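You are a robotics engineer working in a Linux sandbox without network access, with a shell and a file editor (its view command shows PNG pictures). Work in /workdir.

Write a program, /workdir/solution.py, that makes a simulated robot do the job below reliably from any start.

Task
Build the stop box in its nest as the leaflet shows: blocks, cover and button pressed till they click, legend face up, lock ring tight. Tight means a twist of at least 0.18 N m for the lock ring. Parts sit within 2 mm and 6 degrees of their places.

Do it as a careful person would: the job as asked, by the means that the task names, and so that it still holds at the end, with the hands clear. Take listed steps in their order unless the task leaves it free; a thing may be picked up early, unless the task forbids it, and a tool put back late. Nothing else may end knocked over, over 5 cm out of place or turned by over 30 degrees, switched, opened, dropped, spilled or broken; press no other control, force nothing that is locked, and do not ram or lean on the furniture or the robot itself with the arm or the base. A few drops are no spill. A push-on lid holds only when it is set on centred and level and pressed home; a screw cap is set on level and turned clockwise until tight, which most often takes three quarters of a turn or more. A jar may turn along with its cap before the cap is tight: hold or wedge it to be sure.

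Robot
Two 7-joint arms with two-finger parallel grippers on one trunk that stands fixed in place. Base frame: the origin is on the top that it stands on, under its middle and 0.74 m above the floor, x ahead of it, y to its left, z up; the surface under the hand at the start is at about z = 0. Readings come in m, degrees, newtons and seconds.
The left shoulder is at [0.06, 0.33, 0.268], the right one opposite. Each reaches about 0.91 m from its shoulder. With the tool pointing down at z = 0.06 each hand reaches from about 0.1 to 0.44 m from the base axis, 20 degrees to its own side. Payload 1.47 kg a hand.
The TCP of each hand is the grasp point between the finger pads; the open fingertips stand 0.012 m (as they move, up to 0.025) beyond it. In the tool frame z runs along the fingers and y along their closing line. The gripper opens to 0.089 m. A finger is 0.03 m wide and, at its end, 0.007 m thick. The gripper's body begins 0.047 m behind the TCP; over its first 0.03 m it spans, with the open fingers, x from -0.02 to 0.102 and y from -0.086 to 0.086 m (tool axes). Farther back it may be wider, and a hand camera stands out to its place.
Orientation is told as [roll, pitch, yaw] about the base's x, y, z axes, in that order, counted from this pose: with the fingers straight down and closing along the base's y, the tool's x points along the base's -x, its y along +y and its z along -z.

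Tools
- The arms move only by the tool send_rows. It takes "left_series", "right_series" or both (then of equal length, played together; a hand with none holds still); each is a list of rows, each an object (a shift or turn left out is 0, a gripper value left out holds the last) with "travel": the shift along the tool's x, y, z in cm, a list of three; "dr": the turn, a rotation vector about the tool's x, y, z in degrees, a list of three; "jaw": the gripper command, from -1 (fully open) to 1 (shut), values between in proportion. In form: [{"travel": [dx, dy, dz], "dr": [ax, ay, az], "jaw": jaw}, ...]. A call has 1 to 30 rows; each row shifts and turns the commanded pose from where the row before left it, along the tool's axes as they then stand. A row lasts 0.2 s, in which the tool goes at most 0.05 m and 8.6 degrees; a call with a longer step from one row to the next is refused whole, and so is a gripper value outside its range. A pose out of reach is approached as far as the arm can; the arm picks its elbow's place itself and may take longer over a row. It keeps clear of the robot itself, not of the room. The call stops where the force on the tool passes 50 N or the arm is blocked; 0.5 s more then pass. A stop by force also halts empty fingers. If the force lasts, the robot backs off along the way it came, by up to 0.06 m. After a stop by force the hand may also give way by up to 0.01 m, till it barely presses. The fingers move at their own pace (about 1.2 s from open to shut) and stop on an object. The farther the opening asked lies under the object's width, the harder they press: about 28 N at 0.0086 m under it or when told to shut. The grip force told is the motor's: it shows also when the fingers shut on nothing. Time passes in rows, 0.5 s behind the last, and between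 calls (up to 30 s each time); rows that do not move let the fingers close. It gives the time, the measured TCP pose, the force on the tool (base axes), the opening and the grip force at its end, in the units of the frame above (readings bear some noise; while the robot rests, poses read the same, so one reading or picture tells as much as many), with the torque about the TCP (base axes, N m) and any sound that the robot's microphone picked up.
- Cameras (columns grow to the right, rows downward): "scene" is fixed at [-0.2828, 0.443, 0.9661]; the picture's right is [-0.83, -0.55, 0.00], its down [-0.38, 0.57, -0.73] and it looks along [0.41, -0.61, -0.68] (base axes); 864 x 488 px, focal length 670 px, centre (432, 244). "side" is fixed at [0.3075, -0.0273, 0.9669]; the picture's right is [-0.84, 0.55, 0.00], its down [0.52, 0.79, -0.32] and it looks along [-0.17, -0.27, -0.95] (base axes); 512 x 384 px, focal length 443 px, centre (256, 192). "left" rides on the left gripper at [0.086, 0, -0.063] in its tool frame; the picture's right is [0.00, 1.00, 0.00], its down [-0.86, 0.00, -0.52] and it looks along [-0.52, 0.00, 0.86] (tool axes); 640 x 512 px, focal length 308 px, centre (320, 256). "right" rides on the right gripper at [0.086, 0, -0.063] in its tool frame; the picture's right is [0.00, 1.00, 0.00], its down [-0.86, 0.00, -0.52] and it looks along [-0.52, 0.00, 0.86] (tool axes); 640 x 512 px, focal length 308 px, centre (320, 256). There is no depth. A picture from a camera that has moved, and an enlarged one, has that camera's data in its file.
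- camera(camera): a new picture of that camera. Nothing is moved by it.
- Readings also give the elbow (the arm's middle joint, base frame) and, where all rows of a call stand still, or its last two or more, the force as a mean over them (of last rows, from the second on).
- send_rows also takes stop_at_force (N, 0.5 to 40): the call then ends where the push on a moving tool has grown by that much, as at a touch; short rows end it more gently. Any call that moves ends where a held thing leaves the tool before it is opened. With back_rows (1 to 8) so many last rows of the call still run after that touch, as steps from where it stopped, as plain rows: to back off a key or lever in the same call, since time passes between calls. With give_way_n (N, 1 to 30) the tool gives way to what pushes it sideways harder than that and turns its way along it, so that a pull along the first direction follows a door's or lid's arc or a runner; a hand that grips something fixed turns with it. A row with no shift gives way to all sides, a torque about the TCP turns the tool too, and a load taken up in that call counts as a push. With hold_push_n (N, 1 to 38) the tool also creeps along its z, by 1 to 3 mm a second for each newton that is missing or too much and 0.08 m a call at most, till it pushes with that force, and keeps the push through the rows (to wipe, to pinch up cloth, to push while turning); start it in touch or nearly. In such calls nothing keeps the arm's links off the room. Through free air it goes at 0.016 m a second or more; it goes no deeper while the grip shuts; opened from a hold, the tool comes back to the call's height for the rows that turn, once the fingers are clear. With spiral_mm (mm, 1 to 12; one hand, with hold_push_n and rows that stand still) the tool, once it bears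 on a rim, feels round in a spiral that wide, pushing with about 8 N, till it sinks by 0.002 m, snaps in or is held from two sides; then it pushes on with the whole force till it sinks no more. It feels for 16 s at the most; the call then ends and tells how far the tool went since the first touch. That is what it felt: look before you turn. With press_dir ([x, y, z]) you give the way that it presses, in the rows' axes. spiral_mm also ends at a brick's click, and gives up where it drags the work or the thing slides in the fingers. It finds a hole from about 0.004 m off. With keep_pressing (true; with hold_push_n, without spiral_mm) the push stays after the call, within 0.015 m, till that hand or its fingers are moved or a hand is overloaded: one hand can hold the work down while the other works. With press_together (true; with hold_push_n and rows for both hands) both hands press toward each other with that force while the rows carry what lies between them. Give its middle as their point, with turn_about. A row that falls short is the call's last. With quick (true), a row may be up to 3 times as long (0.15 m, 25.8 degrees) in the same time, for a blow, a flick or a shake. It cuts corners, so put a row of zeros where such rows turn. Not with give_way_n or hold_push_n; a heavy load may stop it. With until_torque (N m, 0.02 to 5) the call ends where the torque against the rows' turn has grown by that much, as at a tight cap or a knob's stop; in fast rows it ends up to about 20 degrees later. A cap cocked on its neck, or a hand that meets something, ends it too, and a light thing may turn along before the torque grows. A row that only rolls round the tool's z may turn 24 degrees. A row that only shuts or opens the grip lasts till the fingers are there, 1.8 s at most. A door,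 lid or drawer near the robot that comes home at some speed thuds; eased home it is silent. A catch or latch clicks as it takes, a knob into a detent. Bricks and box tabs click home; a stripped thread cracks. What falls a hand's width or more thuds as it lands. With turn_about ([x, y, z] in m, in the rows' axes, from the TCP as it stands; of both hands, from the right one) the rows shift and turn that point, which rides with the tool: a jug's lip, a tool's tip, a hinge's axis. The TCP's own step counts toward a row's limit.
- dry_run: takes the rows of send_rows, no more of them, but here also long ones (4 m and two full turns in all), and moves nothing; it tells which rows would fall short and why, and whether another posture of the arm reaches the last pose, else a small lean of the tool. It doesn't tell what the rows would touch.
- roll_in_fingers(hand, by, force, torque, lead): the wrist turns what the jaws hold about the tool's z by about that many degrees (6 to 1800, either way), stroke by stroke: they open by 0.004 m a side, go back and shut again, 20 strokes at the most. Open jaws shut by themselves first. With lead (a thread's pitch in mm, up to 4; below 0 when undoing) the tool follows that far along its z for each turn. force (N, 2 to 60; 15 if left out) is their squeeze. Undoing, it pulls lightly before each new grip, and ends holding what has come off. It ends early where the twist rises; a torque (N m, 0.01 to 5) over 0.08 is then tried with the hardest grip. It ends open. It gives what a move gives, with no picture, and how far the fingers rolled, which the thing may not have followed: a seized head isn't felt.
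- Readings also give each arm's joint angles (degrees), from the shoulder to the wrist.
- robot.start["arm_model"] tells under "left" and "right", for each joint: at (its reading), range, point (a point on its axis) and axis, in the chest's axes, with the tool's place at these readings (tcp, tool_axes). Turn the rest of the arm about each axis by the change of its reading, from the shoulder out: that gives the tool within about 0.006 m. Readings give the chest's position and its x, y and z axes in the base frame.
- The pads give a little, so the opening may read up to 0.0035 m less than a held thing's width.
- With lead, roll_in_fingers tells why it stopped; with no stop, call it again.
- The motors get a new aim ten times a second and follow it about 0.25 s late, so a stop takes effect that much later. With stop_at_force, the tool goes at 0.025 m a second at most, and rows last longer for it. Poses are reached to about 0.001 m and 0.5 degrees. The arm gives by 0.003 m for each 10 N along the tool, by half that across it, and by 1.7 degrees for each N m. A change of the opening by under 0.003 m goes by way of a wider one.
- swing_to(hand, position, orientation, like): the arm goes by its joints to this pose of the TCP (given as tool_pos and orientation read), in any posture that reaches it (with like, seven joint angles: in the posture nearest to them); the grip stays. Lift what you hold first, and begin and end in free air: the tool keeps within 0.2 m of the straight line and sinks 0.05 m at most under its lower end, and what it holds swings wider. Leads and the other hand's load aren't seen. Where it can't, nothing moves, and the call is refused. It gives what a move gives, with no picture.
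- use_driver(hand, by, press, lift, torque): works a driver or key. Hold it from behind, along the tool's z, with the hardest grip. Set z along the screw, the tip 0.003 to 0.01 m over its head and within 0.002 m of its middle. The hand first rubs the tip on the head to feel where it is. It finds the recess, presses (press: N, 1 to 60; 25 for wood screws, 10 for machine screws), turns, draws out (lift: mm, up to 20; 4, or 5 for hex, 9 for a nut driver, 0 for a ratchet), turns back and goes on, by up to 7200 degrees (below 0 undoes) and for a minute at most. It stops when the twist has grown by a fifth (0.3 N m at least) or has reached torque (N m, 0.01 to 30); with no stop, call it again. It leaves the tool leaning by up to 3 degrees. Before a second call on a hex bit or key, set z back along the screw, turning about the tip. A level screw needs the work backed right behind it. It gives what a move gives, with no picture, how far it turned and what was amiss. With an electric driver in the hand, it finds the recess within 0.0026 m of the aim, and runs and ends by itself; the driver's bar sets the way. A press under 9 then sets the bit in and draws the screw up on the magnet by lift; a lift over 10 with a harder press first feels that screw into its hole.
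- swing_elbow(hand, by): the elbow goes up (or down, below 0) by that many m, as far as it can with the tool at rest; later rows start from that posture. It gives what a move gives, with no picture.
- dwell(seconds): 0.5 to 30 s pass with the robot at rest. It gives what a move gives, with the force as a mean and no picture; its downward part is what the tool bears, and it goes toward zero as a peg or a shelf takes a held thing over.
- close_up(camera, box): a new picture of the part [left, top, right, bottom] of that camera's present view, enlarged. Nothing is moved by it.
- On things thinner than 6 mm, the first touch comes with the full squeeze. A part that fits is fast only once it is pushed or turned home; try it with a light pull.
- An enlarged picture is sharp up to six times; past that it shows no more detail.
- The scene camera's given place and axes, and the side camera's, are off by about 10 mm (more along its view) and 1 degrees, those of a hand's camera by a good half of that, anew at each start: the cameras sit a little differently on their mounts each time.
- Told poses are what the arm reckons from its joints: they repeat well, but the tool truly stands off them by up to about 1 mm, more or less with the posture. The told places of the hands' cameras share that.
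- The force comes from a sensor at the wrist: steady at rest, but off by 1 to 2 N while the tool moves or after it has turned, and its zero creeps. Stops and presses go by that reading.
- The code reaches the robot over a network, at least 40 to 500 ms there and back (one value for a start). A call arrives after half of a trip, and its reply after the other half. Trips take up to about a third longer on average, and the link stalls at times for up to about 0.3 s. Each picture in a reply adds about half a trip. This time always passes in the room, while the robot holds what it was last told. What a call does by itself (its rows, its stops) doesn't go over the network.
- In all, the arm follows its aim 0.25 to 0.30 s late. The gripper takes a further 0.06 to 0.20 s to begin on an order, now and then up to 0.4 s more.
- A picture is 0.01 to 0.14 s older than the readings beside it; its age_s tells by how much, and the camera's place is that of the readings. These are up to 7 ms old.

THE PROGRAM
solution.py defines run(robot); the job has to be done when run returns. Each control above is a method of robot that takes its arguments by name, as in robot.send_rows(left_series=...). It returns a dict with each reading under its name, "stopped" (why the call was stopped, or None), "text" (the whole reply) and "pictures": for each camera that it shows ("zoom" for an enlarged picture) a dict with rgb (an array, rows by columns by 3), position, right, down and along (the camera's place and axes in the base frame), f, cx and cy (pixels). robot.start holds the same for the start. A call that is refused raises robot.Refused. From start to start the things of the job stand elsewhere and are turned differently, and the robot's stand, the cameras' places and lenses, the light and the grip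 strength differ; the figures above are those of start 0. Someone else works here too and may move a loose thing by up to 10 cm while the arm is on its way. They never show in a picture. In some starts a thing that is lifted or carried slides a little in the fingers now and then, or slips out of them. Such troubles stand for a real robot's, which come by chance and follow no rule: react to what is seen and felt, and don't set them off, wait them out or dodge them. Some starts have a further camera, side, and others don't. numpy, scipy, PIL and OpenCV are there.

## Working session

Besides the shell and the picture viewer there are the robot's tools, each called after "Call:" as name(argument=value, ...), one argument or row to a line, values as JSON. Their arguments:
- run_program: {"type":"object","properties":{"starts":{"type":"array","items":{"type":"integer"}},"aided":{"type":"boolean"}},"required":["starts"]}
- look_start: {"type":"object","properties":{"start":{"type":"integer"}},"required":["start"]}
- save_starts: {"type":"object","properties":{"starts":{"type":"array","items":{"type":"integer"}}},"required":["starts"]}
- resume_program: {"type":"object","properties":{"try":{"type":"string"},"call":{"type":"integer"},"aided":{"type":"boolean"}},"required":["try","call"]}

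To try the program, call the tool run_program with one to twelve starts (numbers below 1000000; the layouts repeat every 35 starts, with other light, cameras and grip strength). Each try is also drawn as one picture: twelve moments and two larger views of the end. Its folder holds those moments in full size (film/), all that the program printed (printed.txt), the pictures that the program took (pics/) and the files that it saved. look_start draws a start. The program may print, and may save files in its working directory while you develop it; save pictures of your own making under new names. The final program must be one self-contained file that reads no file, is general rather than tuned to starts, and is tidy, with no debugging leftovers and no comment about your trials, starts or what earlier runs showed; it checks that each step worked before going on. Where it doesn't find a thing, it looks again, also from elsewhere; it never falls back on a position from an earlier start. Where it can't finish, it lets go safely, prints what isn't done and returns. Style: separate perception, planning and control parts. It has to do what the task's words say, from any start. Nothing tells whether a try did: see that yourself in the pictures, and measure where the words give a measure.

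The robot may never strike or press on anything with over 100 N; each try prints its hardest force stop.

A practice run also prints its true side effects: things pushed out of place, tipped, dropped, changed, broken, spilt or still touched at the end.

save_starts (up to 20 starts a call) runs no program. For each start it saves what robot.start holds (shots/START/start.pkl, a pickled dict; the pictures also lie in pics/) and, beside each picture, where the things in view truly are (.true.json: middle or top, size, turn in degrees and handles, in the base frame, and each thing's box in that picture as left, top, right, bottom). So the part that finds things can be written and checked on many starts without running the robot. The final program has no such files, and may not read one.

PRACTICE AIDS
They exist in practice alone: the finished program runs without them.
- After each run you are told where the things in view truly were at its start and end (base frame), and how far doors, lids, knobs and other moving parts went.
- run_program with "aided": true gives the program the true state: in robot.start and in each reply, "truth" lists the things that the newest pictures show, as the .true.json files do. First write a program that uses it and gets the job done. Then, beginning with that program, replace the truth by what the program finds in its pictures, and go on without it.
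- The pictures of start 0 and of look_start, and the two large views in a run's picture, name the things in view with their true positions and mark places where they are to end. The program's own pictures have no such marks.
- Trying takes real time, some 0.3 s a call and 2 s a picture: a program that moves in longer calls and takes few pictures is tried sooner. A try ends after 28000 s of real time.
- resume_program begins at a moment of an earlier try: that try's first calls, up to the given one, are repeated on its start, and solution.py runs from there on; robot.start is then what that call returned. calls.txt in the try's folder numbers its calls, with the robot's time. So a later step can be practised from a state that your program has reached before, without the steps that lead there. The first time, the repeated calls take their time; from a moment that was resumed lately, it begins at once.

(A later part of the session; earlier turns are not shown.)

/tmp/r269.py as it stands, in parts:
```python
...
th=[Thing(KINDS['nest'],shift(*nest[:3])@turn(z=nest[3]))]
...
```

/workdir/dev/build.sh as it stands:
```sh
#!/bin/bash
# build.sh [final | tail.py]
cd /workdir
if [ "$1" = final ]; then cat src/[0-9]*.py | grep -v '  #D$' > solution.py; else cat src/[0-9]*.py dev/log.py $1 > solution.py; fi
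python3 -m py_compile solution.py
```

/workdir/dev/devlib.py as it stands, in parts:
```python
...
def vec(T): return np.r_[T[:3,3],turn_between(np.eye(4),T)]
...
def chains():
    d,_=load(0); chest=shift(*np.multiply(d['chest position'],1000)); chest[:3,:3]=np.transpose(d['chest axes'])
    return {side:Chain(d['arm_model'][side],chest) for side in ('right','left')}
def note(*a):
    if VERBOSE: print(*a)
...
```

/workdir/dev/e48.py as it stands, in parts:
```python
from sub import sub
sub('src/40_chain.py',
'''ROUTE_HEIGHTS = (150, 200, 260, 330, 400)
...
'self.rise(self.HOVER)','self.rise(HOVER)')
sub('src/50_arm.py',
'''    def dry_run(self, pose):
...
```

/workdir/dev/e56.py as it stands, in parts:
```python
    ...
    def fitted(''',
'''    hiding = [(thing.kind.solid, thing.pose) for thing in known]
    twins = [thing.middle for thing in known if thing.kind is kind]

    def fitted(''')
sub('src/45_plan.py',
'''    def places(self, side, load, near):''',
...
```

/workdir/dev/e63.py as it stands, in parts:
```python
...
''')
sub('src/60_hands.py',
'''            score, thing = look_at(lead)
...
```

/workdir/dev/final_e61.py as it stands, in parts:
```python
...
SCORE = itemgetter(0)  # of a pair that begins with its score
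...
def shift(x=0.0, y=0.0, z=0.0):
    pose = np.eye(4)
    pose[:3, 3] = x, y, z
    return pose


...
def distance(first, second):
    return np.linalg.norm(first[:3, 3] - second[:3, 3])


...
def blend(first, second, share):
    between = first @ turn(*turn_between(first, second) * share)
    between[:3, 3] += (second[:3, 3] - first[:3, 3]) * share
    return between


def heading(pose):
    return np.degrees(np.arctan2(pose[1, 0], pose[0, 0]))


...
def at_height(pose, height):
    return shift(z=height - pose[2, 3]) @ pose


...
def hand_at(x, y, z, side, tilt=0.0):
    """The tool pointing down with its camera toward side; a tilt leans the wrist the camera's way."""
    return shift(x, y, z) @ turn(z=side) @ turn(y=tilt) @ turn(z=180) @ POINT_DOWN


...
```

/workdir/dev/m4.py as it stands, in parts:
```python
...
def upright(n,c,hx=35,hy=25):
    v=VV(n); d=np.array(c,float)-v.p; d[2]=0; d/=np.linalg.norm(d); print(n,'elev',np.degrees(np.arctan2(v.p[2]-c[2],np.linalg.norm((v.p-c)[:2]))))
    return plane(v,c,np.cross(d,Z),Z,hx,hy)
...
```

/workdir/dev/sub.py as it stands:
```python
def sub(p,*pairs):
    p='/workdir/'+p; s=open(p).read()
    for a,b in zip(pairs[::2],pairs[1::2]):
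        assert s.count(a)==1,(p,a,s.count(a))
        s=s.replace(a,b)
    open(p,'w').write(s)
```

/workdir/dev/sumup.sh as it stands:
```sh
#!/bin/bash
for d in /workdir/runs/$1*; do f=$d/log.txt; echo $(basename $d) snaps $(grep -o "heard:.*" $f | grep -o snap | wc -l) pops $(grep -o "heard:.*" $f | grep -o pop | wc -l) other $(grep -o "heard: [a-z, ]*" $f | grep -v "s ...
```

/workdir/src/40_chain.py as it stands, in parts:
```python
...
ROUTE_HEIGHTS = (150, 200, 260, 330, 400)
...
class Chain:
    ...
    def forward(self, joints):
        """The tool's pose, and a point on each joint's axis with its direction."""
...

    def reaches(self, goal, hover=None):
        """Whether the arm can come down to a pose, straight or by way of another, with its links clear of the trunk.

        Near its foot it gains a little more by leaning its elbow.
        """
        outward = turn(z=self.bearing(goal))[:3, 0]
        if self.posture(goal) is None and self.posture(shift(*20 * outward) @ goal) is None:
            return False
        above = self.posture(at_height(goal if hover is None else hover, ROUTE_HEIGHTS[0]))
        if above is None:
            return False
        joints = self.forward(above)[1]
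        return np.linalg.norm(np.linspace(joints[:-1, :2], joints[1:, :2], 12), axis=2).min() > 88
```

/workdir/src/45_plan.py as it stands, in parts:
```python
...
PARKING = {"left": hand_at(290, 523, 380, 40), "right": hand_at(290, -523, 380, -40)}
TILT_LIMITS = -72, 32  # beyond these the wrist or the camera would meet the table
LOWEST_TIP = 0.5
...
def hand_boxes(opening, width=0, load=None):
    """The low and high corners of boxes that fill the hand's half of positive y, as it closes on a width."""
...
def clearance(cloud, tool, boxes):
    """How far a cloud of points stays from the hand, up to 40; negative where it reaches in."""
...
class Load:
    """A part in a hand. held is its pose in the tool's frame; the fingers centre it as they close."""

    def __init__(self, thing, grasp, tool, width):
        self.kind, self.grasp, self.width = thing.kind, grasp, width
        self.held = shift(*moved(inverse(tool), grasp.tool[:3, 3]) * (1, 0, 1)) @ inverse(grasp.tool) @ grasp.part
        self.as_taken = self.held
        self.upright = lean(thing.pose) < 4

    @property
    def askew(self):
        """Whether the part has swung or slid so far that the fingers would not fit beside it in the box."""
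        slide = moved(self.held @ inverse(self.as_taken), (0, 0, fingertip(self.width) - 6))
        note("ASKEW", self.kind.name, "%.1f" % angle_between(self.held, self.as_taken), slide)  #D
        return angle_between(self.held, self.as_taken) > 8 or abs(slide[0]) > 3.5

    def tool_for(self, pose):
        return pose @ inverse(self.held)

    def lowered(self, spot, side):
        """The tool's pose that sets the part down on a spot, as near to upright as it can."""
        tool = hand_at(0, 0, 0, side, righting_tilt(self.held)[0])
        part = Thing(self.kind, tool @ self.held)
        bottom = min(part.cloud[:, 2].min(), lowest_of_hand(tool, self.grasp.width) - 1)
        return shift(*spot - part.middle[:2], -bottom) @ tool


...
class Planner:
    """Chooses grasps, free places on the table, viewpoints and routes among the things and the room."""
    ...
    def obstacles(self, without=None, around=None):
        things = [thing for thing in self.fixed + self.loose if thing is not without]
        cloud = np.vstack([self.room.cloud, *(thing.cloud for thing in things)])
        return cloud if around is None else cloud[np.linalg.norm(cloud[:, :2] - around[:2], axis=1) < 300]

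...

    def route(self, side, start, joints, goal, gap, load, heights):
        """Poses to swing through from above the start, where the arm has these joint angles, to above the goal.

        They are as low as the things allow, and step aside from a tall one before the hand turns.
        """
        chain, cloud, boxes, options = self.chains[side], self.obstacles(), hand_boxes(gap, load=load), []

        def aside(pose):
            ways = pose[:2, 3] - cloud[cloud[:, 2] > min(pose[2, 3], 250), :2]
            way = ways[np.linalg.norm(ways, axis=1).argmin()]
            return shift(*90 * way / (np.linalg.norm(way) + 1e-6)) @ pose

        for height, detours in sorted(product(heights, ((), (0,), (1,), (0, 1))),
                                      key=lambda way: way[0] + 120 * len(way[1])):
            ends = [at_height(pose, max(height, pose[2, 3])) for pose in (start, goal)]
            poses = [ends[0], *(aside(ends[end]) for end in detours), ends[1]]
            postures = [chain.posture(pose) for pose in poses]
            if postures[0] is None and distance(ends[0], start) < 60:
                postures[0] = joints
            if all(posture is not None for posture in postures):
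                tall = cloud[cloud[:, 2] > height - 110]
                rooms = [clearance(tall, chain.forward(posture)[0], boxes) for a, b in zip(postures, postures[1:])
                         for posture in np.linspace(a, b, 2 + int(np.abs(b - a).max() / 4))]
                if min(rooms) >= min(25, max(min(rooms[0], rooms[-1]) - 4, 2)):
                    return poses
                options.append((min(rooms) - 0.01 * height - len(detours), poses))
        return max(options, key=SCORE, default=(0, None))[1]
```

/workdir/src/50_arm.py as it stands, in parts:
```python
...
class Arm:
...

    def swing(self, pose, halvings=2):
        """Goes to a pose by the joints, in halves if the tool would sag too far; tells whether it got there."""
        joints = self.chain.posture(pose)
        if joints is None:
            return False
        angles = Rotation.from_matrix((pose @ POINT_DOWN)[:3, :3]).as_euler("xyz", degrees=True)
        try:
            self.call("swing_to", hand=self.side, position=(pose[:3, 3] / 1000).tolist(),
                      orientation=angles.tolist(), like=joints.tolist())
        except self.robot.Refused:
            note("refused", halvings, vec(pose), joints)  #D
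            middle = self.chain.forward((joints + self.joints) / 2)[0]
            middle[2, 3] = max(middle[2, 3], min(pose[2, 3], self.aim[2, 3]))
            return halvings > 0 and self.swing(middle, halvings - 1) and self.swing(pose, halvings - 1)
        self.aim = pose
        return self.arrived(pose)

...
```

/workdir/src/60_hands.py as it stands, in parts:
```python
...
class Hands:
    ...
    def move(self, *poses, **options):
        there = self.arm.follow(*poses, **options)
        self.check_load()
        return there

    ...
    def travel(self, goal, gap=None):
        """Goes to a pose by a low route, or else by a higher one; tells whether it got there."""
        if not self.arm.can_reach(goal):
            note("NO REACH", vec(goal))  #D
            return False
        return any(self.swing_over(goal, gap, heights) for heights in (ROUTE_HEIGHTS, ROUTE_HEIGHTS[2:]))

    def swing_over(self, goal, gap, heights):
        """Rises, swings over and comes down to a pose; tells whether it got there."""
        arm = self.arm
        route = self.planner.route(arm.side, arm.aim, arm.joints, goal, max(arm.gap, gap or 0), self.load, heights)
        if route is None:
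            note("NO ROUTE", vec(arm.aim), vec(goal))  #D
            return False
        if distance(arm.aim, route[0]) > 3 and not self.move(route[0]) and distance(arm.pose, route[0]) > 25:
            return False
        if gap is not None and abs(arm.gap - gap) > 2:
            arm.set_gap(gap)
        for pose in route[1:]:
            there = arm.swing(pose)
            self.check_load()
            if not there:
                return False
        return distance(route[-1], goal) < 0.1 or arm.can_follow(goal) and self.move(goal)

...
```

View /workdir/tmp/r269.png

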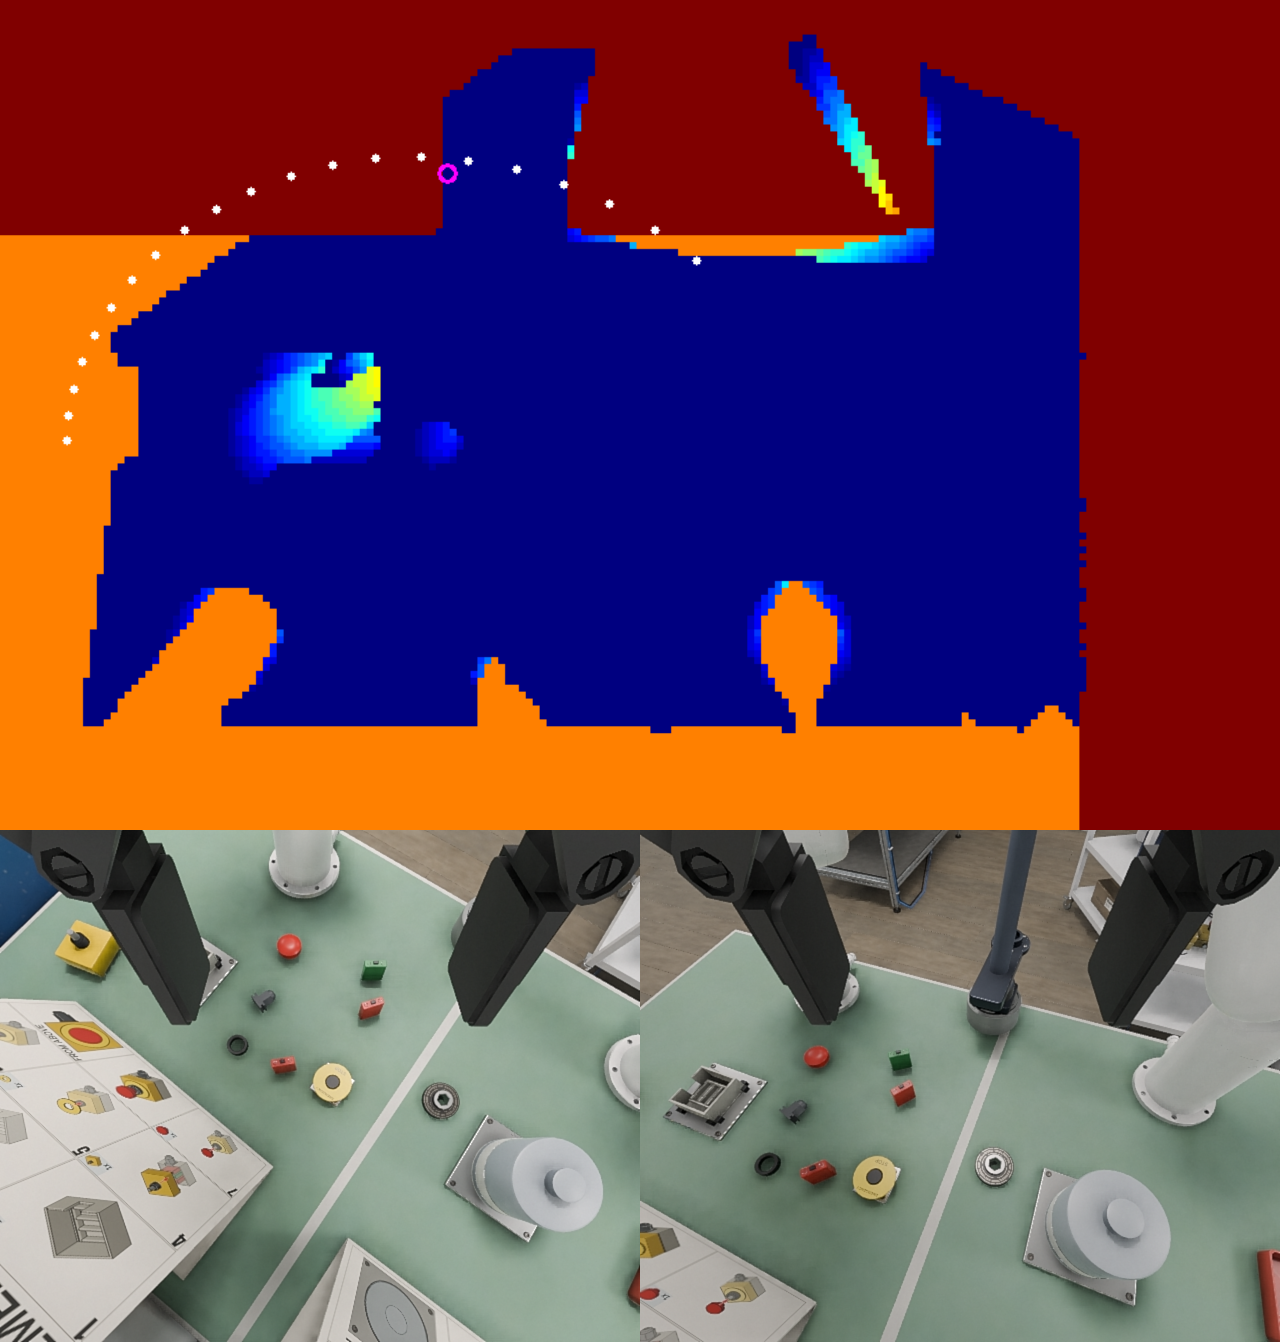

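```bash
cd /workdir/dev; cat > e64.py <<'E'
from sub import sub
s=open('/workdir/src/45_plan.py').read()
old=s[s.index('    def route(self'):]
new='''    def route(self, side, start, joints, goal, boxes, heights):
        """Poses to swing through from above the start, where the arm has these joint angles, to above the goal.

        They are as low as the things allow, step aside from a tall one before the hand turns, and cut a wide arc
        short. There are none if the hand would reach deeper into the map on the way than it does at the ends.
        """
        chain, cloud, options = self.chains[side], self.obstacles(), []

        def aside(pose):
            ways = pose[:2, 3] - cloud[cloud[:, 2] > min(pose[2, 3], 250), :2]
            way = ways[np.linalg.norm(ways, axis=1).argmin()]
            return shift(*90 * way / (np.linalg.norm(way) + 1e-6)) @ pose

        def effort(height, detours, cut):
            return height + 120 * len(detours) + 150 * cut

        for way in sorted(product(heights, ((), (0,), (1,), (0, 1)), (False, True)), key=lambda way: effort(*way)):
            height, detours, cut = way
            ends = [at_height(pose, max(height, pose[2, 3])) for pose in (start, goal)]
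            poses = [ends[0], *(aside(ends[end]) for end in detours), ends[1]]
            if cut:
                leg = detours.count(0)
                poses[leg + 1:leg + 1] = chain.chord(*poses[leg:leg + 2])
            postures = [chain.posture(pose) for pose in poses]
            if distance(ends[0], start) < (60 if postures[0] is None else 3):
                postures[0] = joints
            if all(posture is not None for posture in postures):
                tall = cloud[cloud[:, 2] > height - 110]
                rooms = [clearance(tall, chain.forward(posture)[0], boxes) for a, b in zip(postures, postures[1:])
                         for posture in np.linspace(a, b, 2 + int(np.abs(b - a).max() / 4))]
                at_ends = min(rooms[0], rooms[-1]) - 4
                if min(rooms) >= np.clip(at_ends, 2, 25):
                    return poses
                if min(rooms) >= min(at_ends, 2):
                    options.append((min(rooms) + np.minimum(rooms, 0).sum() - 0.01 * effort(*way), poses))
        note("TIGHT ROUTE", len(options), max(options, key=SCORE, default=(0, None))[0])  #D
        return max(options, key=SCORE, default=(0, None))[1]

'''
sub('src/45_plan.py',old,new,
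'''TILT_LIMITS =''','''UPPER_ARM_UPRIGHT = {"left": hand_at(340, -60, 380, -20), "right": hand_at(340, 60, 380, 20)}
TILT_LIMITS =''')
sub('src/40_chain.py','''    def reaches(self, goal''','''    def chord(self, first, second):
        """Poses on the straight line between two others, turned as a swing by the joints would turn the hand."""
        ends, poses = [self.posture(first), self.posture(second)], []
        if all(joints is not None for joints in ends):
            for share in (1 / 3, 2 / 3):
                poses.append(self.forward(ends[0] + share * (ends[1] - ends[0]))[0])
                poses[-1][:3, 3] = blend(first, second, share)[:3, 3]
        return poses

    def reaches(self, goal''')
sub('src/50_arm.py','''    def swing(self, pose, halvings=2):
        """Goes to a pose by the joints, in halves if the tool would sag too far; tells whether it got there."""
        joints = self.chain.posture(pose)
        if joints is None:
''','''    def swing(self, pose, halvings=2, like=None):
        """Goes to a pose by the joints, in halves if the tool would sag too far; tells whether it got there."""
        joints = self.chain.posture(pose) if like is None else like
        if joints is None:
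''','''            middle = self.chain.forward((joints + self.joints) / 2)[0]
''','''            halfway = (joints + self.joints) / 2
            middle = self.chain.forward(halfway)[0]
''','''self.swing(middle, halvings - 1) and self.swing(pose, halvings - 1)''','''self.swing(middle, halvings - 1, halfway) and self.swing(pose, halvings - 1, joints)''',
'''    @property
    def twist(self):''','''    @property
    def elbow_lean(self):
        return abs(self.joints[2])

    @property
    def twist(self):''')
sub('src/60_hands.py','''        return any(self.swing_over(goal, gap, heights) for heights in (ROUTE_HEIGHTS, ROUTE_HEIGHTS[2:]))
''','''        for heights in (ROUTE_HEIGHTS, ROUTE_HEIGHTS[2:]):
            if self.swing_over(goal, gap, heights):
                return True
            if self.arm.elbow_lean > 60:
                self.right_elbow()
        return False

    def right_elbow(self):
        """Brings back an elbow that the arm has turned over; the hand hardly moves while the upper arm is upright."""
        pose = UPPER_ARM_UPRIGHT[self.arm.side]
        note("RIGHT ELBOW")  #D
        if self.move(at_height(self.arm.aim, pose[2, 3]), pose):
            self.arm.swing(pose)
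''','''        route = self.planner.route(arm.side, arm.aim, arm.joints, goal, max(arm.gap, gap or 0), self.load, heights)
        if route is None:
            note("NO ROUTE", vec(arm.aim), vec(goal))  #D
            return False
        if distance(arm.aim, route[0]) > 3 and not self.move(route[0]) and distance(arm.pose, route[0]) > 25:
            return False
''','''        boxes = hand_boxes(max(arm.gap, gap or 0), load=self.load)
        route = self.planner.route(arm.side, arm.aim, arm.joints, goal, boxes, heights)
        if route and distance(arm.aim, route[0]) > 3:
            if not self.move(route[0]) and distance(arm.pose, route[0]) > 25:
                return False
            if arm.elbow_lean > 30:  # the route was planned for an elbow on top
                route = self.planner.route(arm.side, arm.aim, arm.joints, goal, boxes, [arm.aim[2, 3]])
        if not route:
            note("NO ROUTE", vec(arm.aim), vec(goal))  #D
            return False
''')
E
PYTHONPATH=.:$PYTHONPATH python3 e64.py; cat >> /tmp/r269.py <<'E'
import devlib; devlib.VERBOSE=True
pl=Planner(chains()); pl.room=room; pl.fixed=th[:1]; pl.loose=th[1:]
for side,a,b in (('left',hand_at(499.5,-206,80,-161.4,31),PARKING['left']),('left',PARKING['left'],hand_at(499.5,-206,80,-161.4,31)),('left',hand_at(509,-111,83,-71,-62),PARKING['left']),('right',hand_at(392,-417,100,-4,-30),hand_at(234,-111,90,-80,-60))):
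    t=time.time(); r=pl.route(side,a,pl.chains[side].posture(a),b,hand_boxes(63),ROUTE_HEIGHTS); print(time.time()-t,r and [np.r_[p[:3,3],heading(p)] for p in r])
E
python3 /tmp/r269.py | tail -12; ./build.sh; awk 'length>120' ../src/*.py | grep -v "#D"
```

```text
0.8 [412.76 490.15 371.51] 2 173 -6.8
0.85 [380.81 504.51 375.36] 12 175 23.3
0.9 [349.35 514.58 378.03] 21 177 40.0
0.95 [318.91 520.62 379.57] 31 178 40.0
1.0 [290. 523. 380.] 40 180 40.0
TIGHT ROUTE 12 -10.090705470214289
3.0686542987823486 [array([ 499.5, -206. ,  330. , -161.4]), array([ 417.26, -169.45,  330.  , -161.4 ]), array([374.84,  61.37, 346.67, -91.14]), array([332.42, 292.18, 363.33, -25.39]), array([290., 523., 380.,  40.])]
TIGHT ROUTE 12 -10.090705470214289
2.91292405128479 [array([290., 523., 380.,  40.]), array([332.42, 292.18, 363.33, -25.39]), array([374.84,  61.37, 346.67, -91.14]), array([ 417.26, -169.45,  330.  , -161.4 ]), array([ 499.5, -206. ,  330. , -161.4])]
TIGHT ROUTE 15 -34.03013180813484
3.2599639892578125 [array([ 509., -111.,  200.,  -71.]), array([439.34, -54.01, 200.  , -71.  ]), array([389.56, 138.33, 260.  , -37.42]), array([339.78, 330.66, 320.  , -13.68]), array([290., 523., 380.,  40.])]
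0.5638914108276367 [array([ 392., -417.,  150.,   -4.]), array([ 339.33, -315.  ,  150.  ,  -25.61]), array([ 286.67, -213.  ,  150.  ,  -47.62]), array([ 234., -111.,  150.,  -80.])]
```

Call:
run_program(
  starts=[269,263,244,240,250,249,242,267,237,239,246,264],
)

```text
start 269: the program ran to its end; ended at 547 s after 474 calls; force stops 0; side effects: none; picture: runs/071_start269/film.png
truly, at the start (base frame, m): cable gland middle [0.307, -0.228, 0.01], turned 163.0 degrees; legend plate middle [0.358, -0.06, 0.018], turned -90.0 degrees; stop box cover middle [0.407, -0.513, 0.031], turned -76.0 degrees; lock ring middle [0.394, -0.218, 0.005], turned 175.0 degrees; mushroom button middle [0.212, -0.249, 0.014], turned 91.0 degrees; red contact block middle [0.227, -0.079, 0.022], turned 54.0 degrees; green contact block middle [0.169, -0.112, 0.022], turned 36.0 degrees; red contact block middle [0.38, -0.134, 0.022], turned 45.0 degrees; leaflet middle [0.595, -0.274, 0.133], turned -93.0 degrees; worn brake disc middle [0.283, 0.09, 0.008], turned -80.0 degrees; stop box base middle [0.333, -0.365, 0.021], turned -90.0 degrees; safety goggles middle [0.518, -0.88, 0.257], turned -80.0 degrees; leaflet middle [0.622, 0.295, 0.133], turned -90.0 degrees
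truly, at the end (base frame, m): cable gland middle [0.332, -0.41, 0.025], turned -91.0 degrees; legend plate middle [0.333, -0.365, 0.064], turned -91.0 degrees; stop box cover middle [0.333, -0.365, 0.06], turned -1.0 degrees; lock ring middle [0.333, -0.365, 0.07], turned 106.0 degrees; mushroom button middle [0.333, -0.365, 0.093], turned 58.0 degrees; red contact block middle [0.333, -0.381, 0.032], turned -90.0 degrees; green contact block middle [0.333, -0.365, 0.032], turned -91.0 degrees; red contact block middle [0.333, -0.349, 0.032], turned -90.0 degrees; stop box base middle [0.333, -0.365, 0.021], turned -91.0 degrees; leaflet middle [0.595, -0.274, 0.133], turned -93.0 degrees
Trying again: the green block slipped out of the fingers.

start 263: the program ran to its end; ended at 717 s after 570 calls; force stops 0; side effects: none; picture: runs/071_start263/film.png
truly, at the start (base frame, m): cable gland middle [0.205, -0.295, 0.01], turned 9.0 degrees; legend plate middle [0.358, -0.06, 0.018], turned -90.0 degrees; stop box cover middle [0.335, -0.228, 0.031], turned -144.0 degrees; lock ring middle [0.206, -0.371, 0.005], turned 134.0 degrees; mushroom button middle [0.463, -0.231, 0.014], turned 23.0 degrees; red contact block middle [0.477, -0.145, 0.022], turned -29.0 degrees; green contact block middle [0.516, 0.023, 0.022], turned 73.0 degrees; red contact block middle [0.197, -0.24, 0.022], turned 22.0 degrees; leaflet middle [0.623, -0.289, 0.133], turned -90.0 degrees; joint cover middle [0.323, 0.225, 0.083], turned -90.0 degrees; stop box base middle [0.333, -0.365, 0.021], turned -90.0 degrees; worn brake disc middle [0.283, 0.09, 0.008], turned -80.0 degrees; leaflet middle [0.622, 0.295, 0.133], turned -90.0 degrees
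truly, at the end (base frame, m): cable gland middle [0.333, -0.409, 0.025], turned -90.0 degrees; legend plate middle [0.332, -0.365, 0.064], turned -91.0 degrees; stop box cover middle [0.333, -0.365, 0.06], turned 180.0 degrees; lock ring middle [0.333, -0.365, 0.07], turned -15.0 degrees; mushroom button middle [0.333, -0.365, 0.093], turned -157.0 degrees; red contact block middle [0.333, -0.349, 0.032], turned 90.0 degrees; green contact block middle [0.333, -0.365, 0.032], turned 90.0 degrees; red contact block middle [0.333, -0.381, 0.032], turned -90.0 degrees; stop box base middle [0.333, -0.365, 0.021], turned -90.0 degrees; leaflet middle [0.623, -0.289, 0.133], turned -90.0 degrees; joint cover middle [0.323, 0.225, 0.083], turned -90.0 degrees
Trying again: the ring slipped out of the fingers.

start 244: the program ran to its end; ended at 674 s after 511 calls; force stops 0; side effects: none; picture: runs/071_start244/film.png
truly, at the start (base frame, m): cable gland middle [0.181, -0.147, 0.01], turned -2.0 degrees; legend plate middle [0.358, -0.06, 0.018], turned -90.0 degrees; stop box cover middle [0.359, -0.221, 0.031], turned -141.0 degrees; lock ring middle [0.234, -0.507, 0.005], turned 79.0 degrees; mushroom button middle [0.412, -0.398, 0.014], turned -34.0 degrees; red contact block middle [0.268, -0.093, 0.022], turned -119.0 degrees; green contact block middle [0.183, -0.335, 0.022], turned 94.0 degrees; red contact block middle [0.471, -0.183, 0.022], turned -162.0 degrees; stop box base middle [0.333, -0.365, 0.021], turned -90.0 degrees; worn brake disc middle [0.283, 0.09, 0.008], turned -80.0 degrees; joint cover middle [0.323, 0.225, 0.083], turned -90.0 degrees; leaflet middle [0.616, -0.273, 0.133], turned -94.0 degrees
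truly, at the end (base frame, m): cable gland middle [0.333, -0.41, 0.025], turned -91.0 degrees; legend plate middle [0.333, -0.365, 0.064], turned -91.0 degrees; stop box cover middle [0.333, -0.365, 0.06], turned 179.0 degrees; lock ring middle [0.333, -0.365, 0.07], turned 116.0 degrees; mushroom button middle [0.333, -0.365, 0.093], turned 10.0 degrees; red contact block middle [0.333, -0.381, 0.032], turned 90.0 degrees; green contact block middle [0.333, -0.365, 0.032], turned -91.0 degrees; red contact block middle [0.333, -0.349, 0.032], turned -90.0 degrees; stop box base middle [0.333, -0.365, 0.021], turned -91.0 degrees; leaflet middle [0.616, -0.273, 0.133], turned -94.0 degrees; joint cover middle [0.323, 0.225, 0.083], turned -90.0 degrees

start 240: the program ran to its end; ended at 509 s after 454 calls; force stops 0; side effects: none; picture: runs/071_start240/film.png
truly, at the start (base frame, m): cable gland middle [0.286, -0.21, 0.01], turned -60.0 degrees; legend plate middle [0.258, -0.06, 0.018], turned -90.0 degrees; stop box cover middle [0.188, -0.518, 0.031], turned -105.0 degrees; lock ring middle [0.329, -0.456, 0.005], turned -134.0 degrees; mushroom button middle [0.164, -0.247, 0.014], turned 138.0 degrees; red contact block middle [0.076, -0.161, 0.022], turned 153.0 degrees; green contact block middle [0.404, -0.089, 0.022], turned 158.0 degrees; red contact block middle [0.218, -0.149, 0.022], turned 54.0 degrees; stop box base middle [0.233, -0.365, 0.021], turned -90.0 degrees; leaflet middle [0.501, -0.393, 0.133], turned -97.0 degrees; joint cover middle [0.223, 0.225, 0.083], turned -90.0 degrees; worn brake disc middle [0.183, 0.09, 0.008], turned -80.0 degrees; leaflet middle [0.522, 0.295, 0.133], turned -90.0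 degrees
truly, at the end (base frame, m): cable gland middle [0.232, -0.41, 0.025], turned -91.0 degrees; legend plate middle [0.233, -0.365, 0.064], turned -91.0 degrees; stop box cover middle [0.233, -0.365, 0.06], turned -91.0 degrees; lock ring middle [0.233, -0.365, 0.07], turned 23.0 degrees; mushroom button middle [0.233, -0.365, 0.093], turned 77.0 degrees; red contact block middle [0.233, -0.349, 0.032], turned -91.0 degrees; green contact block middle [0.233, -0.365, 0.032], turned 89.0 degrees; red contact block middle [0.233, -0.381, 0.032], turned -91.0 degrees; stop box base middle [0.233, -0.365, 0.021], turned -91.0 degrees; leaflet middle [0.501, -0.393, 0.133], turned -97.0 degrees; joint cover middle [0.223, 0.225, 0.083], turned -90.0 degrees; leaflet middle [0.522, 0.295, 0.133], turned -90.0 degrees

start 250: the program ran to its end; ended at 540 s after 477 calls; force stops 0; side effects: none; picture: runs/071_start250/film.png
truly, at the start (base frame, m): cable gland middle [0.149, -0.158, 0.01], turned 84.0 degrees; legend plate middle [0.258, -0.06, 0.018], turned -90.0 degrees; stop box cover middle [0.287, -0.208, 0.031], turned 162.0 degrees; lock ring middle [0.362, -0.427, 0.005], turned -18.0 degrees; mushroom button middle [0.194, -0.246, 0.014], turned 24.0 degrees; red contact block middle [0.261, -0.485, 0.022], turned 172.0 degrees; green contact block middle [0.23, 0.016, 0.022], turned -24.0 degrees; red contact block middle [0.324, -0.117, 0.022], turned 179.0 degrees; leaflet middle [0.529, -0.33, 0.133], turned -91.0 degrees; joint cover middle [0.223, 0.225, 0.083], turned -90.0 degrees; stop box base middle [0.233, -0.365, 0.021], turned -90.0 degrees; worn brake disc middle [0.183, 0.09, 0.008], turned -80.0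 degrees; safety goggles middle [0.418, -0.88, 0.257], turned -80.0 degrees; leaflet middle [0.522, 0.295, 0.133], turned -90.0 degrees
truly, at the end (base frame, m): cable gland middle [0.233, -0.41, 0.025], turned -91.0 degrees; legend plate middle [0.233, -0.365, 0.064], turned -91.0 degrees; stop box cover middle [0.233, -0.365, 0.06], turned 89.0 degrees; lock ring middle [0.233, -0.365, 0.07], turned 109.0 degrees; mushroom button middle [0.233, -0.365, 0.093], turned -22.0 degrees; red contact block middle [0.233, -0.381, 0.032], turned 90.0 degrees; green contact block middle [0.233, -0.365, 0.032], turned 90.0 degrees; red contact block middle [0.233, -0.349, 0.032], turned 89.0 degrees; stop box base middle [0.233, -0.365, 0.021], turned -91.0 degrees; leaflet middle [0.529, -0.33, 0.133], turned -91.0 degrees; joint cover middle [0.223, 0.225, 0.083], turned -90.0 degrees; leaflet middle [0.522, 0.295, 0.133], turned -90.0 degrees

start 249: the program ran to its end; ended at 661 s after 538 calls; force stops 0; side effects: none; picture: runs/071_start249/film.png
truly, at the start (base frame, m): cable gland middle [0.466, -0.318, 0.01], turned -82.0 degrees; legend plate middle [0.358, -0.06, 0.018], turned -90.0 degrees; stop box cover middle [0.37, -0.502, 0.031], turned 132.0 degrees; lock ring middle [0.33, -0.254, 0.005], turned 11.0 degrees; mushroom button middle [0.267, -0.263, 0.014], turned -57.0 degrees; red contact block middle [0.212, -0.321, 0.022], turned -15.0 degrees; green contact block middle [0.418, -0.182, 0.022], turned -152.0 degrees; red contact block middle [0.224, -0.199, 0.022], turned 113.0 degrees; stop box base middle [0.333, -0.365, 0.021], turned -90.0 degrees; joint cover middle [0.323, 0.225, 0.083], turned -90.0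 degrees; leaflet middle [0.619, -0.276, 0.133], turned -94.0 degrees; worn brake disc middle [0.283, 0.09, 0.008], turned -80.0 degrees; leaflet middle [0.622, 0.295, 0.133], turned -90.0 degrees; safety goggles middle [0.518, -0.88, 0.257], turned -80.0 degrees
truly, at the end (base frame, m): cable gland middle [0.332, -0.41, 0.025], turned -91.0 degrees; legend plate middle [0.333, -0.365, 0.064], turned -91.0 degrees; stop box cover middle [0.333, -0.365, 0.06], turned 179.0 degrees; lock ring middle [0.333, -0.365, 0.07], turned 2.0 degrees; mushroom button middle [0.333, -0.365, 0.093], turned -132.0 degrees; red contact block middle [0.333, -0.381, 0.032], turned -91.0 degrees; green contact block middle [0.333, -0.365, 0.032], turned -91.0 degrees; red contact block middle [0.333, -0.349, 0.032], turned -91.0 degrees; stop box base middle [0.333, -0.365, 0.021], turned -91.0 degrees; leaflet middle [0.619, -0.276, 0.133], turned -94.0 degrees; joint cover middle [0.323, 0.225, 0.083], turned -90.0 degrees

start 242: the program ran to its end; ended at 1092 s after 712 calls; force stops 0; side effects: none; picture: runs/071_start242/film.png
truly, at the start (base frame, m): cable gland middle [0.196, -0.306, 0.01], turned -58.0 degrees; legend plate middle [0.358, -0.06, 0.018], turned -90.0 degrees; stop box cover middle [0.233, -0.51, 0.031], turned 2.0 degrees; lock ring middle [0.266, -0.153, 0.005], turned 84.0 degrees; mushroom button middle [0.342, -0.254, 0.014], turned -108.0 degrees; red contact block middle [0.264, -0.055, 0.022], turned -65.0 degrees; green contact block middle [0.351, -0.12, 0.022], turned 45.0 degrees; red contact block middle [0.437, -0.392, 0.022], turned 29.0 degrees; leaflet middle [0.568, -0.201, 0.133], turned -90.0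 degrees; joint cover middle [0.323, 0.225, 0.083], turned -90.0 degrees; worn brake disc middle [0.283, 0.09, 0.008], turned -80.0 degrees; stop box base middle [0.333, -0.365, 0.021], turned -90.0 degrees; safety goggles middle [0.518, -0.88, 0.257], turned -80.0 degrees; leaflet middle [0.622, 0.295, 0.133], turned -90.0 degrees
truly, at the end (base frame, m): cable gland middle [0.333, -0.409, 0.025], turned -90.0 degrees; legend plate middle [0.333, -0.365, 0.064], turned -90.0 degrees; stop box cover middle [0.333, -0.365, 0.06], turned 0.0 degrees; lock ring middle [0.333, -0.365, 0.07], turned 31.0 degrees; mushroom button middle [0.332, -0.365, 0.093], turned -153.0 degrees; red contact block middle [0.333, -0.381, 0.032], turned 90.0 degrees; green contact block middle [0.333, -0.365, 0.032], turned -90.0 degrees; red contact block middle [0.333, -0.349, 0.032], turned 90.0 degrees; stop box base middle [0.333, -0.365, 0.021], turned -90.0 degrees; leaflet middle [0.568, -0.201, 0.133], turned -90.0 degrees; joint cover middle [0.323, 0.225, 0.083], turned -90.0 degrees
Trying again: the red block slipped out of the fingers.
Trying again: the cover is no longer where it was.
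Trying again: the cover slipped out of the fingers.

start 267: the program ran to its end; ended at 1013 s after 822 calls; force stops 0; side effects: none; picture: runs/071_start267/film.png
truly, at the start (base frame, m): cable gland middle [0.226, -0.388, 0.01], turned -85.0 degrees; legend plate middle [0.358, -0.06, 0.018], turned -90.0 degrees; stop box cover middle [0.364, -0.585, 0.031], turned 20.0 degrees; lock ring middle [0.412, -0.376, 0.005], turned 127.0 degrees; mushroom button middle [0.38, -0.483, 0.014], turned -59.0 degrees; red contact block middle [0.169, -0.454, 0.022], turned -170.0 degrees; green contact block middle [0.337, -0.184, 0.022], turned -103.0 degrees; red contact block middle [0.245, -0.251, 0.022], turned 170.0 degrees; leaflet middle [0.589, -0.261, 0.133], turned -88.0 degrees; worn brake disc middle [0.283, 0.09, 0.008], turned -80.0 degrees; joint cover middle [0.323, 0.225, 0.083], turned -90.0 degrees; stop box base middle [0.333, -0.365, 0.021], turned -90.0 degrees
truly, at the end (base frame, m): cable gland middle [0.333, -0.41, 0.025], turned -91.0 degrees; legend plate middle [0.333, -0.365, 0.064], turned -91.0 degrees; stop box cover middle [0.333, -0.365, 0.06], turned -91.0 degrees; lock ring middle [0.333, -0.365, 0.07], turned 159.0 degrees; mushroom button middle [0.333, -0.365, 0.093], turned -31.0 degrees; red contact block middle [0.333, -0.381, 0.032], turned 89.0 degrees; green contact block middle [0.333, -0.365, 0.032], turned -91.0 degrees; red contact block middle [0.333, -0.349, 0.032], turned 89.0 degrees; stop box base middle [0.333, -0.365, 0.021], turned -91.0 degrees; leaflet middle [0.589, -0.261, 0.133], turned -88.0 degrees; joint cover middle [0.323, 0.225, 0.083], turned -90.0 degrees
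truly, parts that move: top tool cabinet drawer slides from 0 (shut) to 375 (open) mm: 0 at the start, 0 to 0 on the way, 0 at the end; second tool cabinet drawer slides from 0 (shut) to 375 (open) mm: 0 at the start, 0 to 0 on the way, 0 at the end
Trying again: the green block slipped out of the fingers.
Trying again: the gland slipped out of the fingers.
Trying again: the gland slipped out of the fingers.
Trying again: the gland slipped out of the fingers.
Trying again: the fingers did not get hold of the ring.
Trying again: the ring slipped out of the fingers.

start 237: the program ran to its end; ended at 629 s after 541 calls; force stops 0; side effects: none; picture: runs/071_start237/film.png
truly, at the start (base frame, m): cable gland middle [0.352, -0.132, 0.01], turned 5.0 degrees; legend plate middle [0.258, 0.14, 0.018], turned -90.0 degrees; stop box cover middle [0.084, -0.166, 0.031], turned -146.0 degrees; lock ring middle [0.342, -0.207, 0.005], turned -93.0 degrees; mushroom button middle [0.28, -0.065, 0.014], turned -7.0 degrees; red contact block middle [0.342, -0.063, 0.022], turned 30.0 degrees; green contact block middle [0.103, 0.005, 0.022], turned 18.0 degrees; red contact block middle [-0.019, 0.169, 0.022], turned -12.0 degrees; leaflet middle [0.523, -0.019, 0.133], turned -93.0 degrees; safety goggles middle [0.418, -0.68, 0.257], turned -80.0 degrees; stop box base middle [0.233, -0.165, 0.021], turned -90.0 degrees
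truly, at the end (base frame, m): cable gland middle [0.232, -0.21, 0.025], turned -91.0 degrees; legend plate middle [0.233, -0.165, 0.064], turned -91.0 degrees; stop box cover middle [0.233, -0.165, 0.06], turned 179.0 degrees; lock ring middle [0.233, -0.165, 0.07], turned -26.0 degrees; mushroom button middle [0.233, -0.165, 0.093], turned -23.0 degrees; red contact block middle [0.233, -0.149, 0.032], turned 89.0 degrees; green contact block middle [0.233, -0.165, 0.032], turned -91.0 degrees; red contact block middle [0.233, -0.181, 0.032], turned 89.0 degrees; stop box base middle [0.233, -0.165, 0.021], turned -91.0 degrees; joint cover middle [0.223, 0.425, 0.083], turned -90.0 degrees; leaflet middle [0.523, -0.019, 0.133], turned -93.0 degrees; leaflet middle [0.522, 0.495, 0.133], turned -90.0 degrees

start 239: the program ran to its end; ended at 645 s after 539 calls; force stops 0; side effects: none; picture: runs/071_start239/film.png
truly, at the start (base frame, m): cable gland middle [0.324, -0.158, 0.01], turned 41.0 degrees; legend plate middle [0.358, -0.06, 0.018], turned -90.0 degrees; stop box cover middle [0.24, -0.252, 0.031], turned 94.0 degrees; lock ring middle [0.303, -0.556, 0.005], turned -167.0 degrees; mushroom button middle [0.208, -0.511, 0.014], turned -136.0 degrees; red contact block middle [0.403, -0.275, 0.022], turned -97.0 degrees; green contact block middle [0.139, -0.103, 0.022], turned 110.0 degrees; red contact block middle [0.398, -0.21, 0.022], turned 171.0 degrees; leaflet middle [0.577, -0.39, 0.133], turned -99.0 degrees; stop box base middle [0.333, -0.365, 0.021], turned -90.0 degrees; worn brake disc middle [0.283, 0.09, 0.008], turned -80.0 degrees; safety goggles middle [0.518, -0.88, 0.257], turned -80.0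 degrees
truly, at the end (base frame, m): cable gland middle [0.332, -0.41, 0.025], turned -90.0 degrees; legend plate middle [0.333, -0.365, 0.064], turned -91.0 degrees; stop box cover middle [0.333, -0.365, 0.06], turned 89.0 degrees; lock ring middle [0.333, -0.365, 0.07], turned -145.0 degrees; mushroom button middle [0.333, -0.365, 0.093], turned -92.0 degrees; red contact block middle [0.333, -0.349, 0.032], turned 89.0 degrees; green contact block middle [0.333, -0.365, 0.032], turned 89.0 degrees; red contact block middle [0.333, -0.381, 0.032], turned -91.0 degrees; stop box base middle [0.333, -0.365, 0.021], turned -90.0 degrees; leaflet middle [0.577, -0.39, 0.133], turned -99.0 degrees
Trying again: the gland does not sit in the fingers as it should.
Trying again: the gland slipped out of the fingers.

start 246: the program ran to its end; ended at 1113 s after 779 calls; force stops 0; side effects: none; picture: runs/071_start246/film.png
truly, at the start (base frame, m): cable gland middle [0.394, -0.199, 0.01], turned 141.0 degrees; legend plate middle [0.358, -0.06, 0.018], turned -90.0 degrees; stop box cover middle [0.512, -0.597, 0.031], turned 149.0 degrees; lock ring middle [0.379, -0.465, 0.005], turned 45.0 degrees; mushroom button middle [0.315, -0.474, 0.014], turned -68.0 degrees; red contact block middle [0.16, 0.024, 0.022], turned 80.0 degrees; green contact block middle [0.203, -0.336, 0.022], turned -154.0 degrees; red contact block middle [0.288, -0.219, 0.022], turned 52.0 degrees; leaflet middle [0.562, -0.284, 0.133], turned -80.0 degrees; worn brake disc middle [0.283, 0.09, 0.008], turned -80.0 degrees; joint cover middle [0.323, 0.225, 0.083], turned -90.0 degrees; stop box base middle [0.333, -0.365, 0.021], turned -90.0 degrees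; safety goggles middle [0.518, -0.88, 0.257], turned -80.0 degrees; leaflet middle [0.622, 0.295, 0.133], turned -90.0 degrees
truly, at the end (base frame, m): cable gland middle [0.333, -0.41, 0.025], turned -91.0 degrees; legend plate middle [0.333, -0.365, 0.064], turned -91.0 degrees; stop box cover middle [0.333, -0.365, 0.06], turned 89.0 degrees; lock ring middle [0.333, -0.365, 0.07], turned 172.0 degrees; mushroom button middle [0.333, -0.365, 0.093], turned 8.0 degrees; red contact block middle [0.333, -0.381, 0.032], turned -91.0 degrees; green contact block middle [0.333, -0.365, 0.032], turned 90.0 degrees; red contact block middle [0.333, -0.349, 0.032], turned -91.0 degrees; stop box base middle [0.333, -0.365, 0.021], turned -91.0 degrees; leaflet middle [0.562, -0.284, 0.133], turned -80.0 degrees; joint cover middle [0.323, 0.225, 0.083], turned -90.0 degrees
Trying again: the gland slipped out of the fingers.
Trying again: the gland slipped out of the fingers.
Trying again: the gland slipped out of the fingers.
Trying again: the cover slipped out of the fingers.

start 264: the program ran to its end; ended at 613 s after 473 calls; force stops 0; side effects: none; picture: runs/071_start264/film.png
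truly, at the start (base frame, m): cable gland middle [0.362, -0.237, 0.01], turned -28.0 degrees; legend plate middle [0.358, -0.06, 0.018], turned -90.0 degrees; stop box cover middle [0.242, -0.18, 0.031], turned -126.0 degrees; lock ring middle [0.466, -0.446, 0.005], turned -140.0 degrees; mushroom button middle [0.238, -0.627, 0.014], turned -179.0 degrees; red contact block middle [0.433, -0.229, 0.022], turned -151.0 degrees; green contact block middle [0.227, -0.515, 0.022], turned 122.0 degrees; red contact block middle [0.172, -0.37, 0.022], turned -8.0 degrees; worn brake disc middle [0.283, 0.09, 0.008], turned -80.0 degrees; joint cover middle [0.323, 0.225, 0.083], turned -90.0 degrees; leaflet middle [0.628, -0.314, 0.133], turned -92.0 degrees; stop box base middle [0.333, -0.365, 0.021], turned -90.0 degrees; leaflet middle [0.622, 0.295, 0.133], turned -90.0 degrees; safety goggles middle [0.518, -0.88, 0.257], turned -80.0 degrees
truly, at the end (base frame, m): cable gland middle [0.332, -0.41, 0.025], turned -91.0 degrees; legend plate middle [0.333, -0.365, 0.064], turned -91.0 degrees; stop box cover middle [0.333, -0.365, 0.06], turned 179.0 degrees; lock ring middle [0.333, -0.365, 0.07], turned 16.0 degrees; mushroom button middle [0.333, -0.365, 0.093], turned 122.0 degrees; red contact block middle [0.333, -0.381, 0.032], turned -91.0 degrees; green contact block middle [0.333, -0.365, 0.032], turned 89.0 degrees; red contact block middle [0.333, -0.349, 0.032], turned -91.0 degrees; stop box base middle [0.333, -0.365, 0.021], turned -91.0 degrees; leaflet middle [0.628, -0.314, 0.133], turned -92.0 degrees; joint cover middle [0.323, 0.225, 0.083], turned -90.0 degrees
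```

```bash
cd /workdir; dev/sumup.sh 071; for f in runs/071_*/log.txt; do echo "$f $(grep -c 'NO ROUTE' $f) $(grep -c 'TIGHT ROUTE' $f) $(grep -c 'RIGHT ELBOW' $f) $(grep -c '^refused' $f) $(grep 'real time' $f)"; grep "TIGHT ROUTE\|NO ROUTE" $f | head -8 | cut -c1-150; done; cat dev/t_resume.py dev/rs.sh
```

```text
071_start237 snaps 5 pops 0 other | presses 1 | aside 3 | tighten 0.0 0.29 0.0 0
071_start239 snaps 5 pops 0 other | presses 1 | aside 1 | tighten 0.0 0.27 0.0 0
071_start240 snaps 5 pops 0 other | presses 1 | aside 2 | tighten 0.0 0.28 0.0 0
071_start242 snaps 5 pops 0 other | presses 1 | aside 3 | tighten 0.01 0.27 0.0 0
071_start244 snaps 5 pops 0 other | presses 1 | aside 2 | tighten 0.0 0.28 0.0 0
071_start246 snaps 5 pops 0 other 2 thud | presses 1 | aside 4 | tighten 0.01 0.27 0.0 0
071_start249 snaps 5 pops 0 other | presses 1 | aside 3 | tighten 0.0 0.27 0.0 0
071_start250 snaps 6 pops 1 other | presses 1 | aside 2 | tighten 0.0 0.26 -0.01 0
071_start263 snaps 5 pops 0 other | presses 1 | aside 3 | tighten 0.0 0.31 0.0 0
071_start264 snaps 5 pops 0 other | presses 1 | aside 2 | tighten 0.01 0.29 -0.01 0
071_start267 snaps 5 pops 0 other 4 thud | presses 1 | aside 4 | tighten 0.0 0.26 0.0 0
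071_start269 snaps 5 pops 0 other | presses 1 | aside 1 | tighten 0.01 0.3 0.0 0
runs/071_start237/log.txt 0 0 0 0 real time 688
runs/071_start239/log.txt 0 0 0 0 real time 730
runs/071_start240/log.txt 0 1 0 0 real time 549
TIGHT ROUTE 6 21.886326846557797
runs/071_start242/log.txt 0 2 0 0 real time 1006
TIGHT ROUTE 20 -11.660205309580595
TIGHT ROUTE 14 -9.139078091436616
runs/071_start244/log.txt 0 0 0 3 real time 675
runs/071_start246/log.txt 0 0 0 0 real time 1024
runs/071_start249/log.txt 0 0 0 0 real time 716
runs/071_start250/log.txt 0 0 0 0 real time 603
runs/071_start263/log.txt 0 1 0 1 real time 777
TIGHT ROUTE 30 19.720337171026884
runs/071_start264/log.txt 0 0 0 0 real time 656
runs/071_start267/log.txt 0 0 0 3 real time 997
runs/071_start269/log.txt 0 0 0 0 real time 604


def run(robot):
    try: _resumed(robot)
    except Exception: note(traceback.format_exc()); raise

def _resumed(robot):
    hands = Hands(robot); hands.start()
    order = ["red block", "green block", "red block", "gland", "cover", "legend", "ring", "button"]
    seats = [shift(-16.2, 0, 10), shift(0, 0, 10), shift(16.2, 0, 10), shift(32.5, 0, 14.5), shift(z=29), shift(z=62), shift(z=65)]
    nest = hands.survey([KINDS[n] for n in order[DONE + 1:]])
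    a = Assembly(hands, nest)
    for n, p in list(zip(order, seats))[:DONE]:
        t = Thing(KINDS[n], nest @ p); hands.planner.fixed.append(t)
        if "block" in n: a.landmarks.append(t)
        if n == "cover": a.landmarks = [t]
    room = hands.planner.room
    room.cloud = room.cloud[(np.linalg.norm(room.cloud[:, :2] - BUMP, axis=1) > 75) | (room.cloud[:, 2] > 130)]
    near = (np.linalg.norm(room.cells - BUMP, axis=2) < 75) & (room.heights < 130); room.heights[near] = 0
    hands.astray.append(Thing(KINDS[order[DONE]], shift(*LOST, 0)))
    for n, fit in list(zip(order, a.steps()))[DONE:DONE + STEPS]:
        note("STEP", n); fit(KINDS[n])
    hands.withdraw()
_look = Arm.look
def look(self, around=None, radius=0.0):
    if self.side not in self.robot.start["pictures"]:
        self.robot.start["pictures"].update(self.robot.camera(camera=self.side)["pictures"])
    return _look(self, around, radius)
Arm.look = look
#!/bin/bash
# rs.sh DONE x y STEPS
cd /workdir/dev; (echo "DONE=$1; LOST=($2,$3); STEPS=$4; BUMP=(${5:-$2},${6:-$3})"; cat t_resume.py) > /tmp/tail.py; ./build.sh /tmp/tail.py
```

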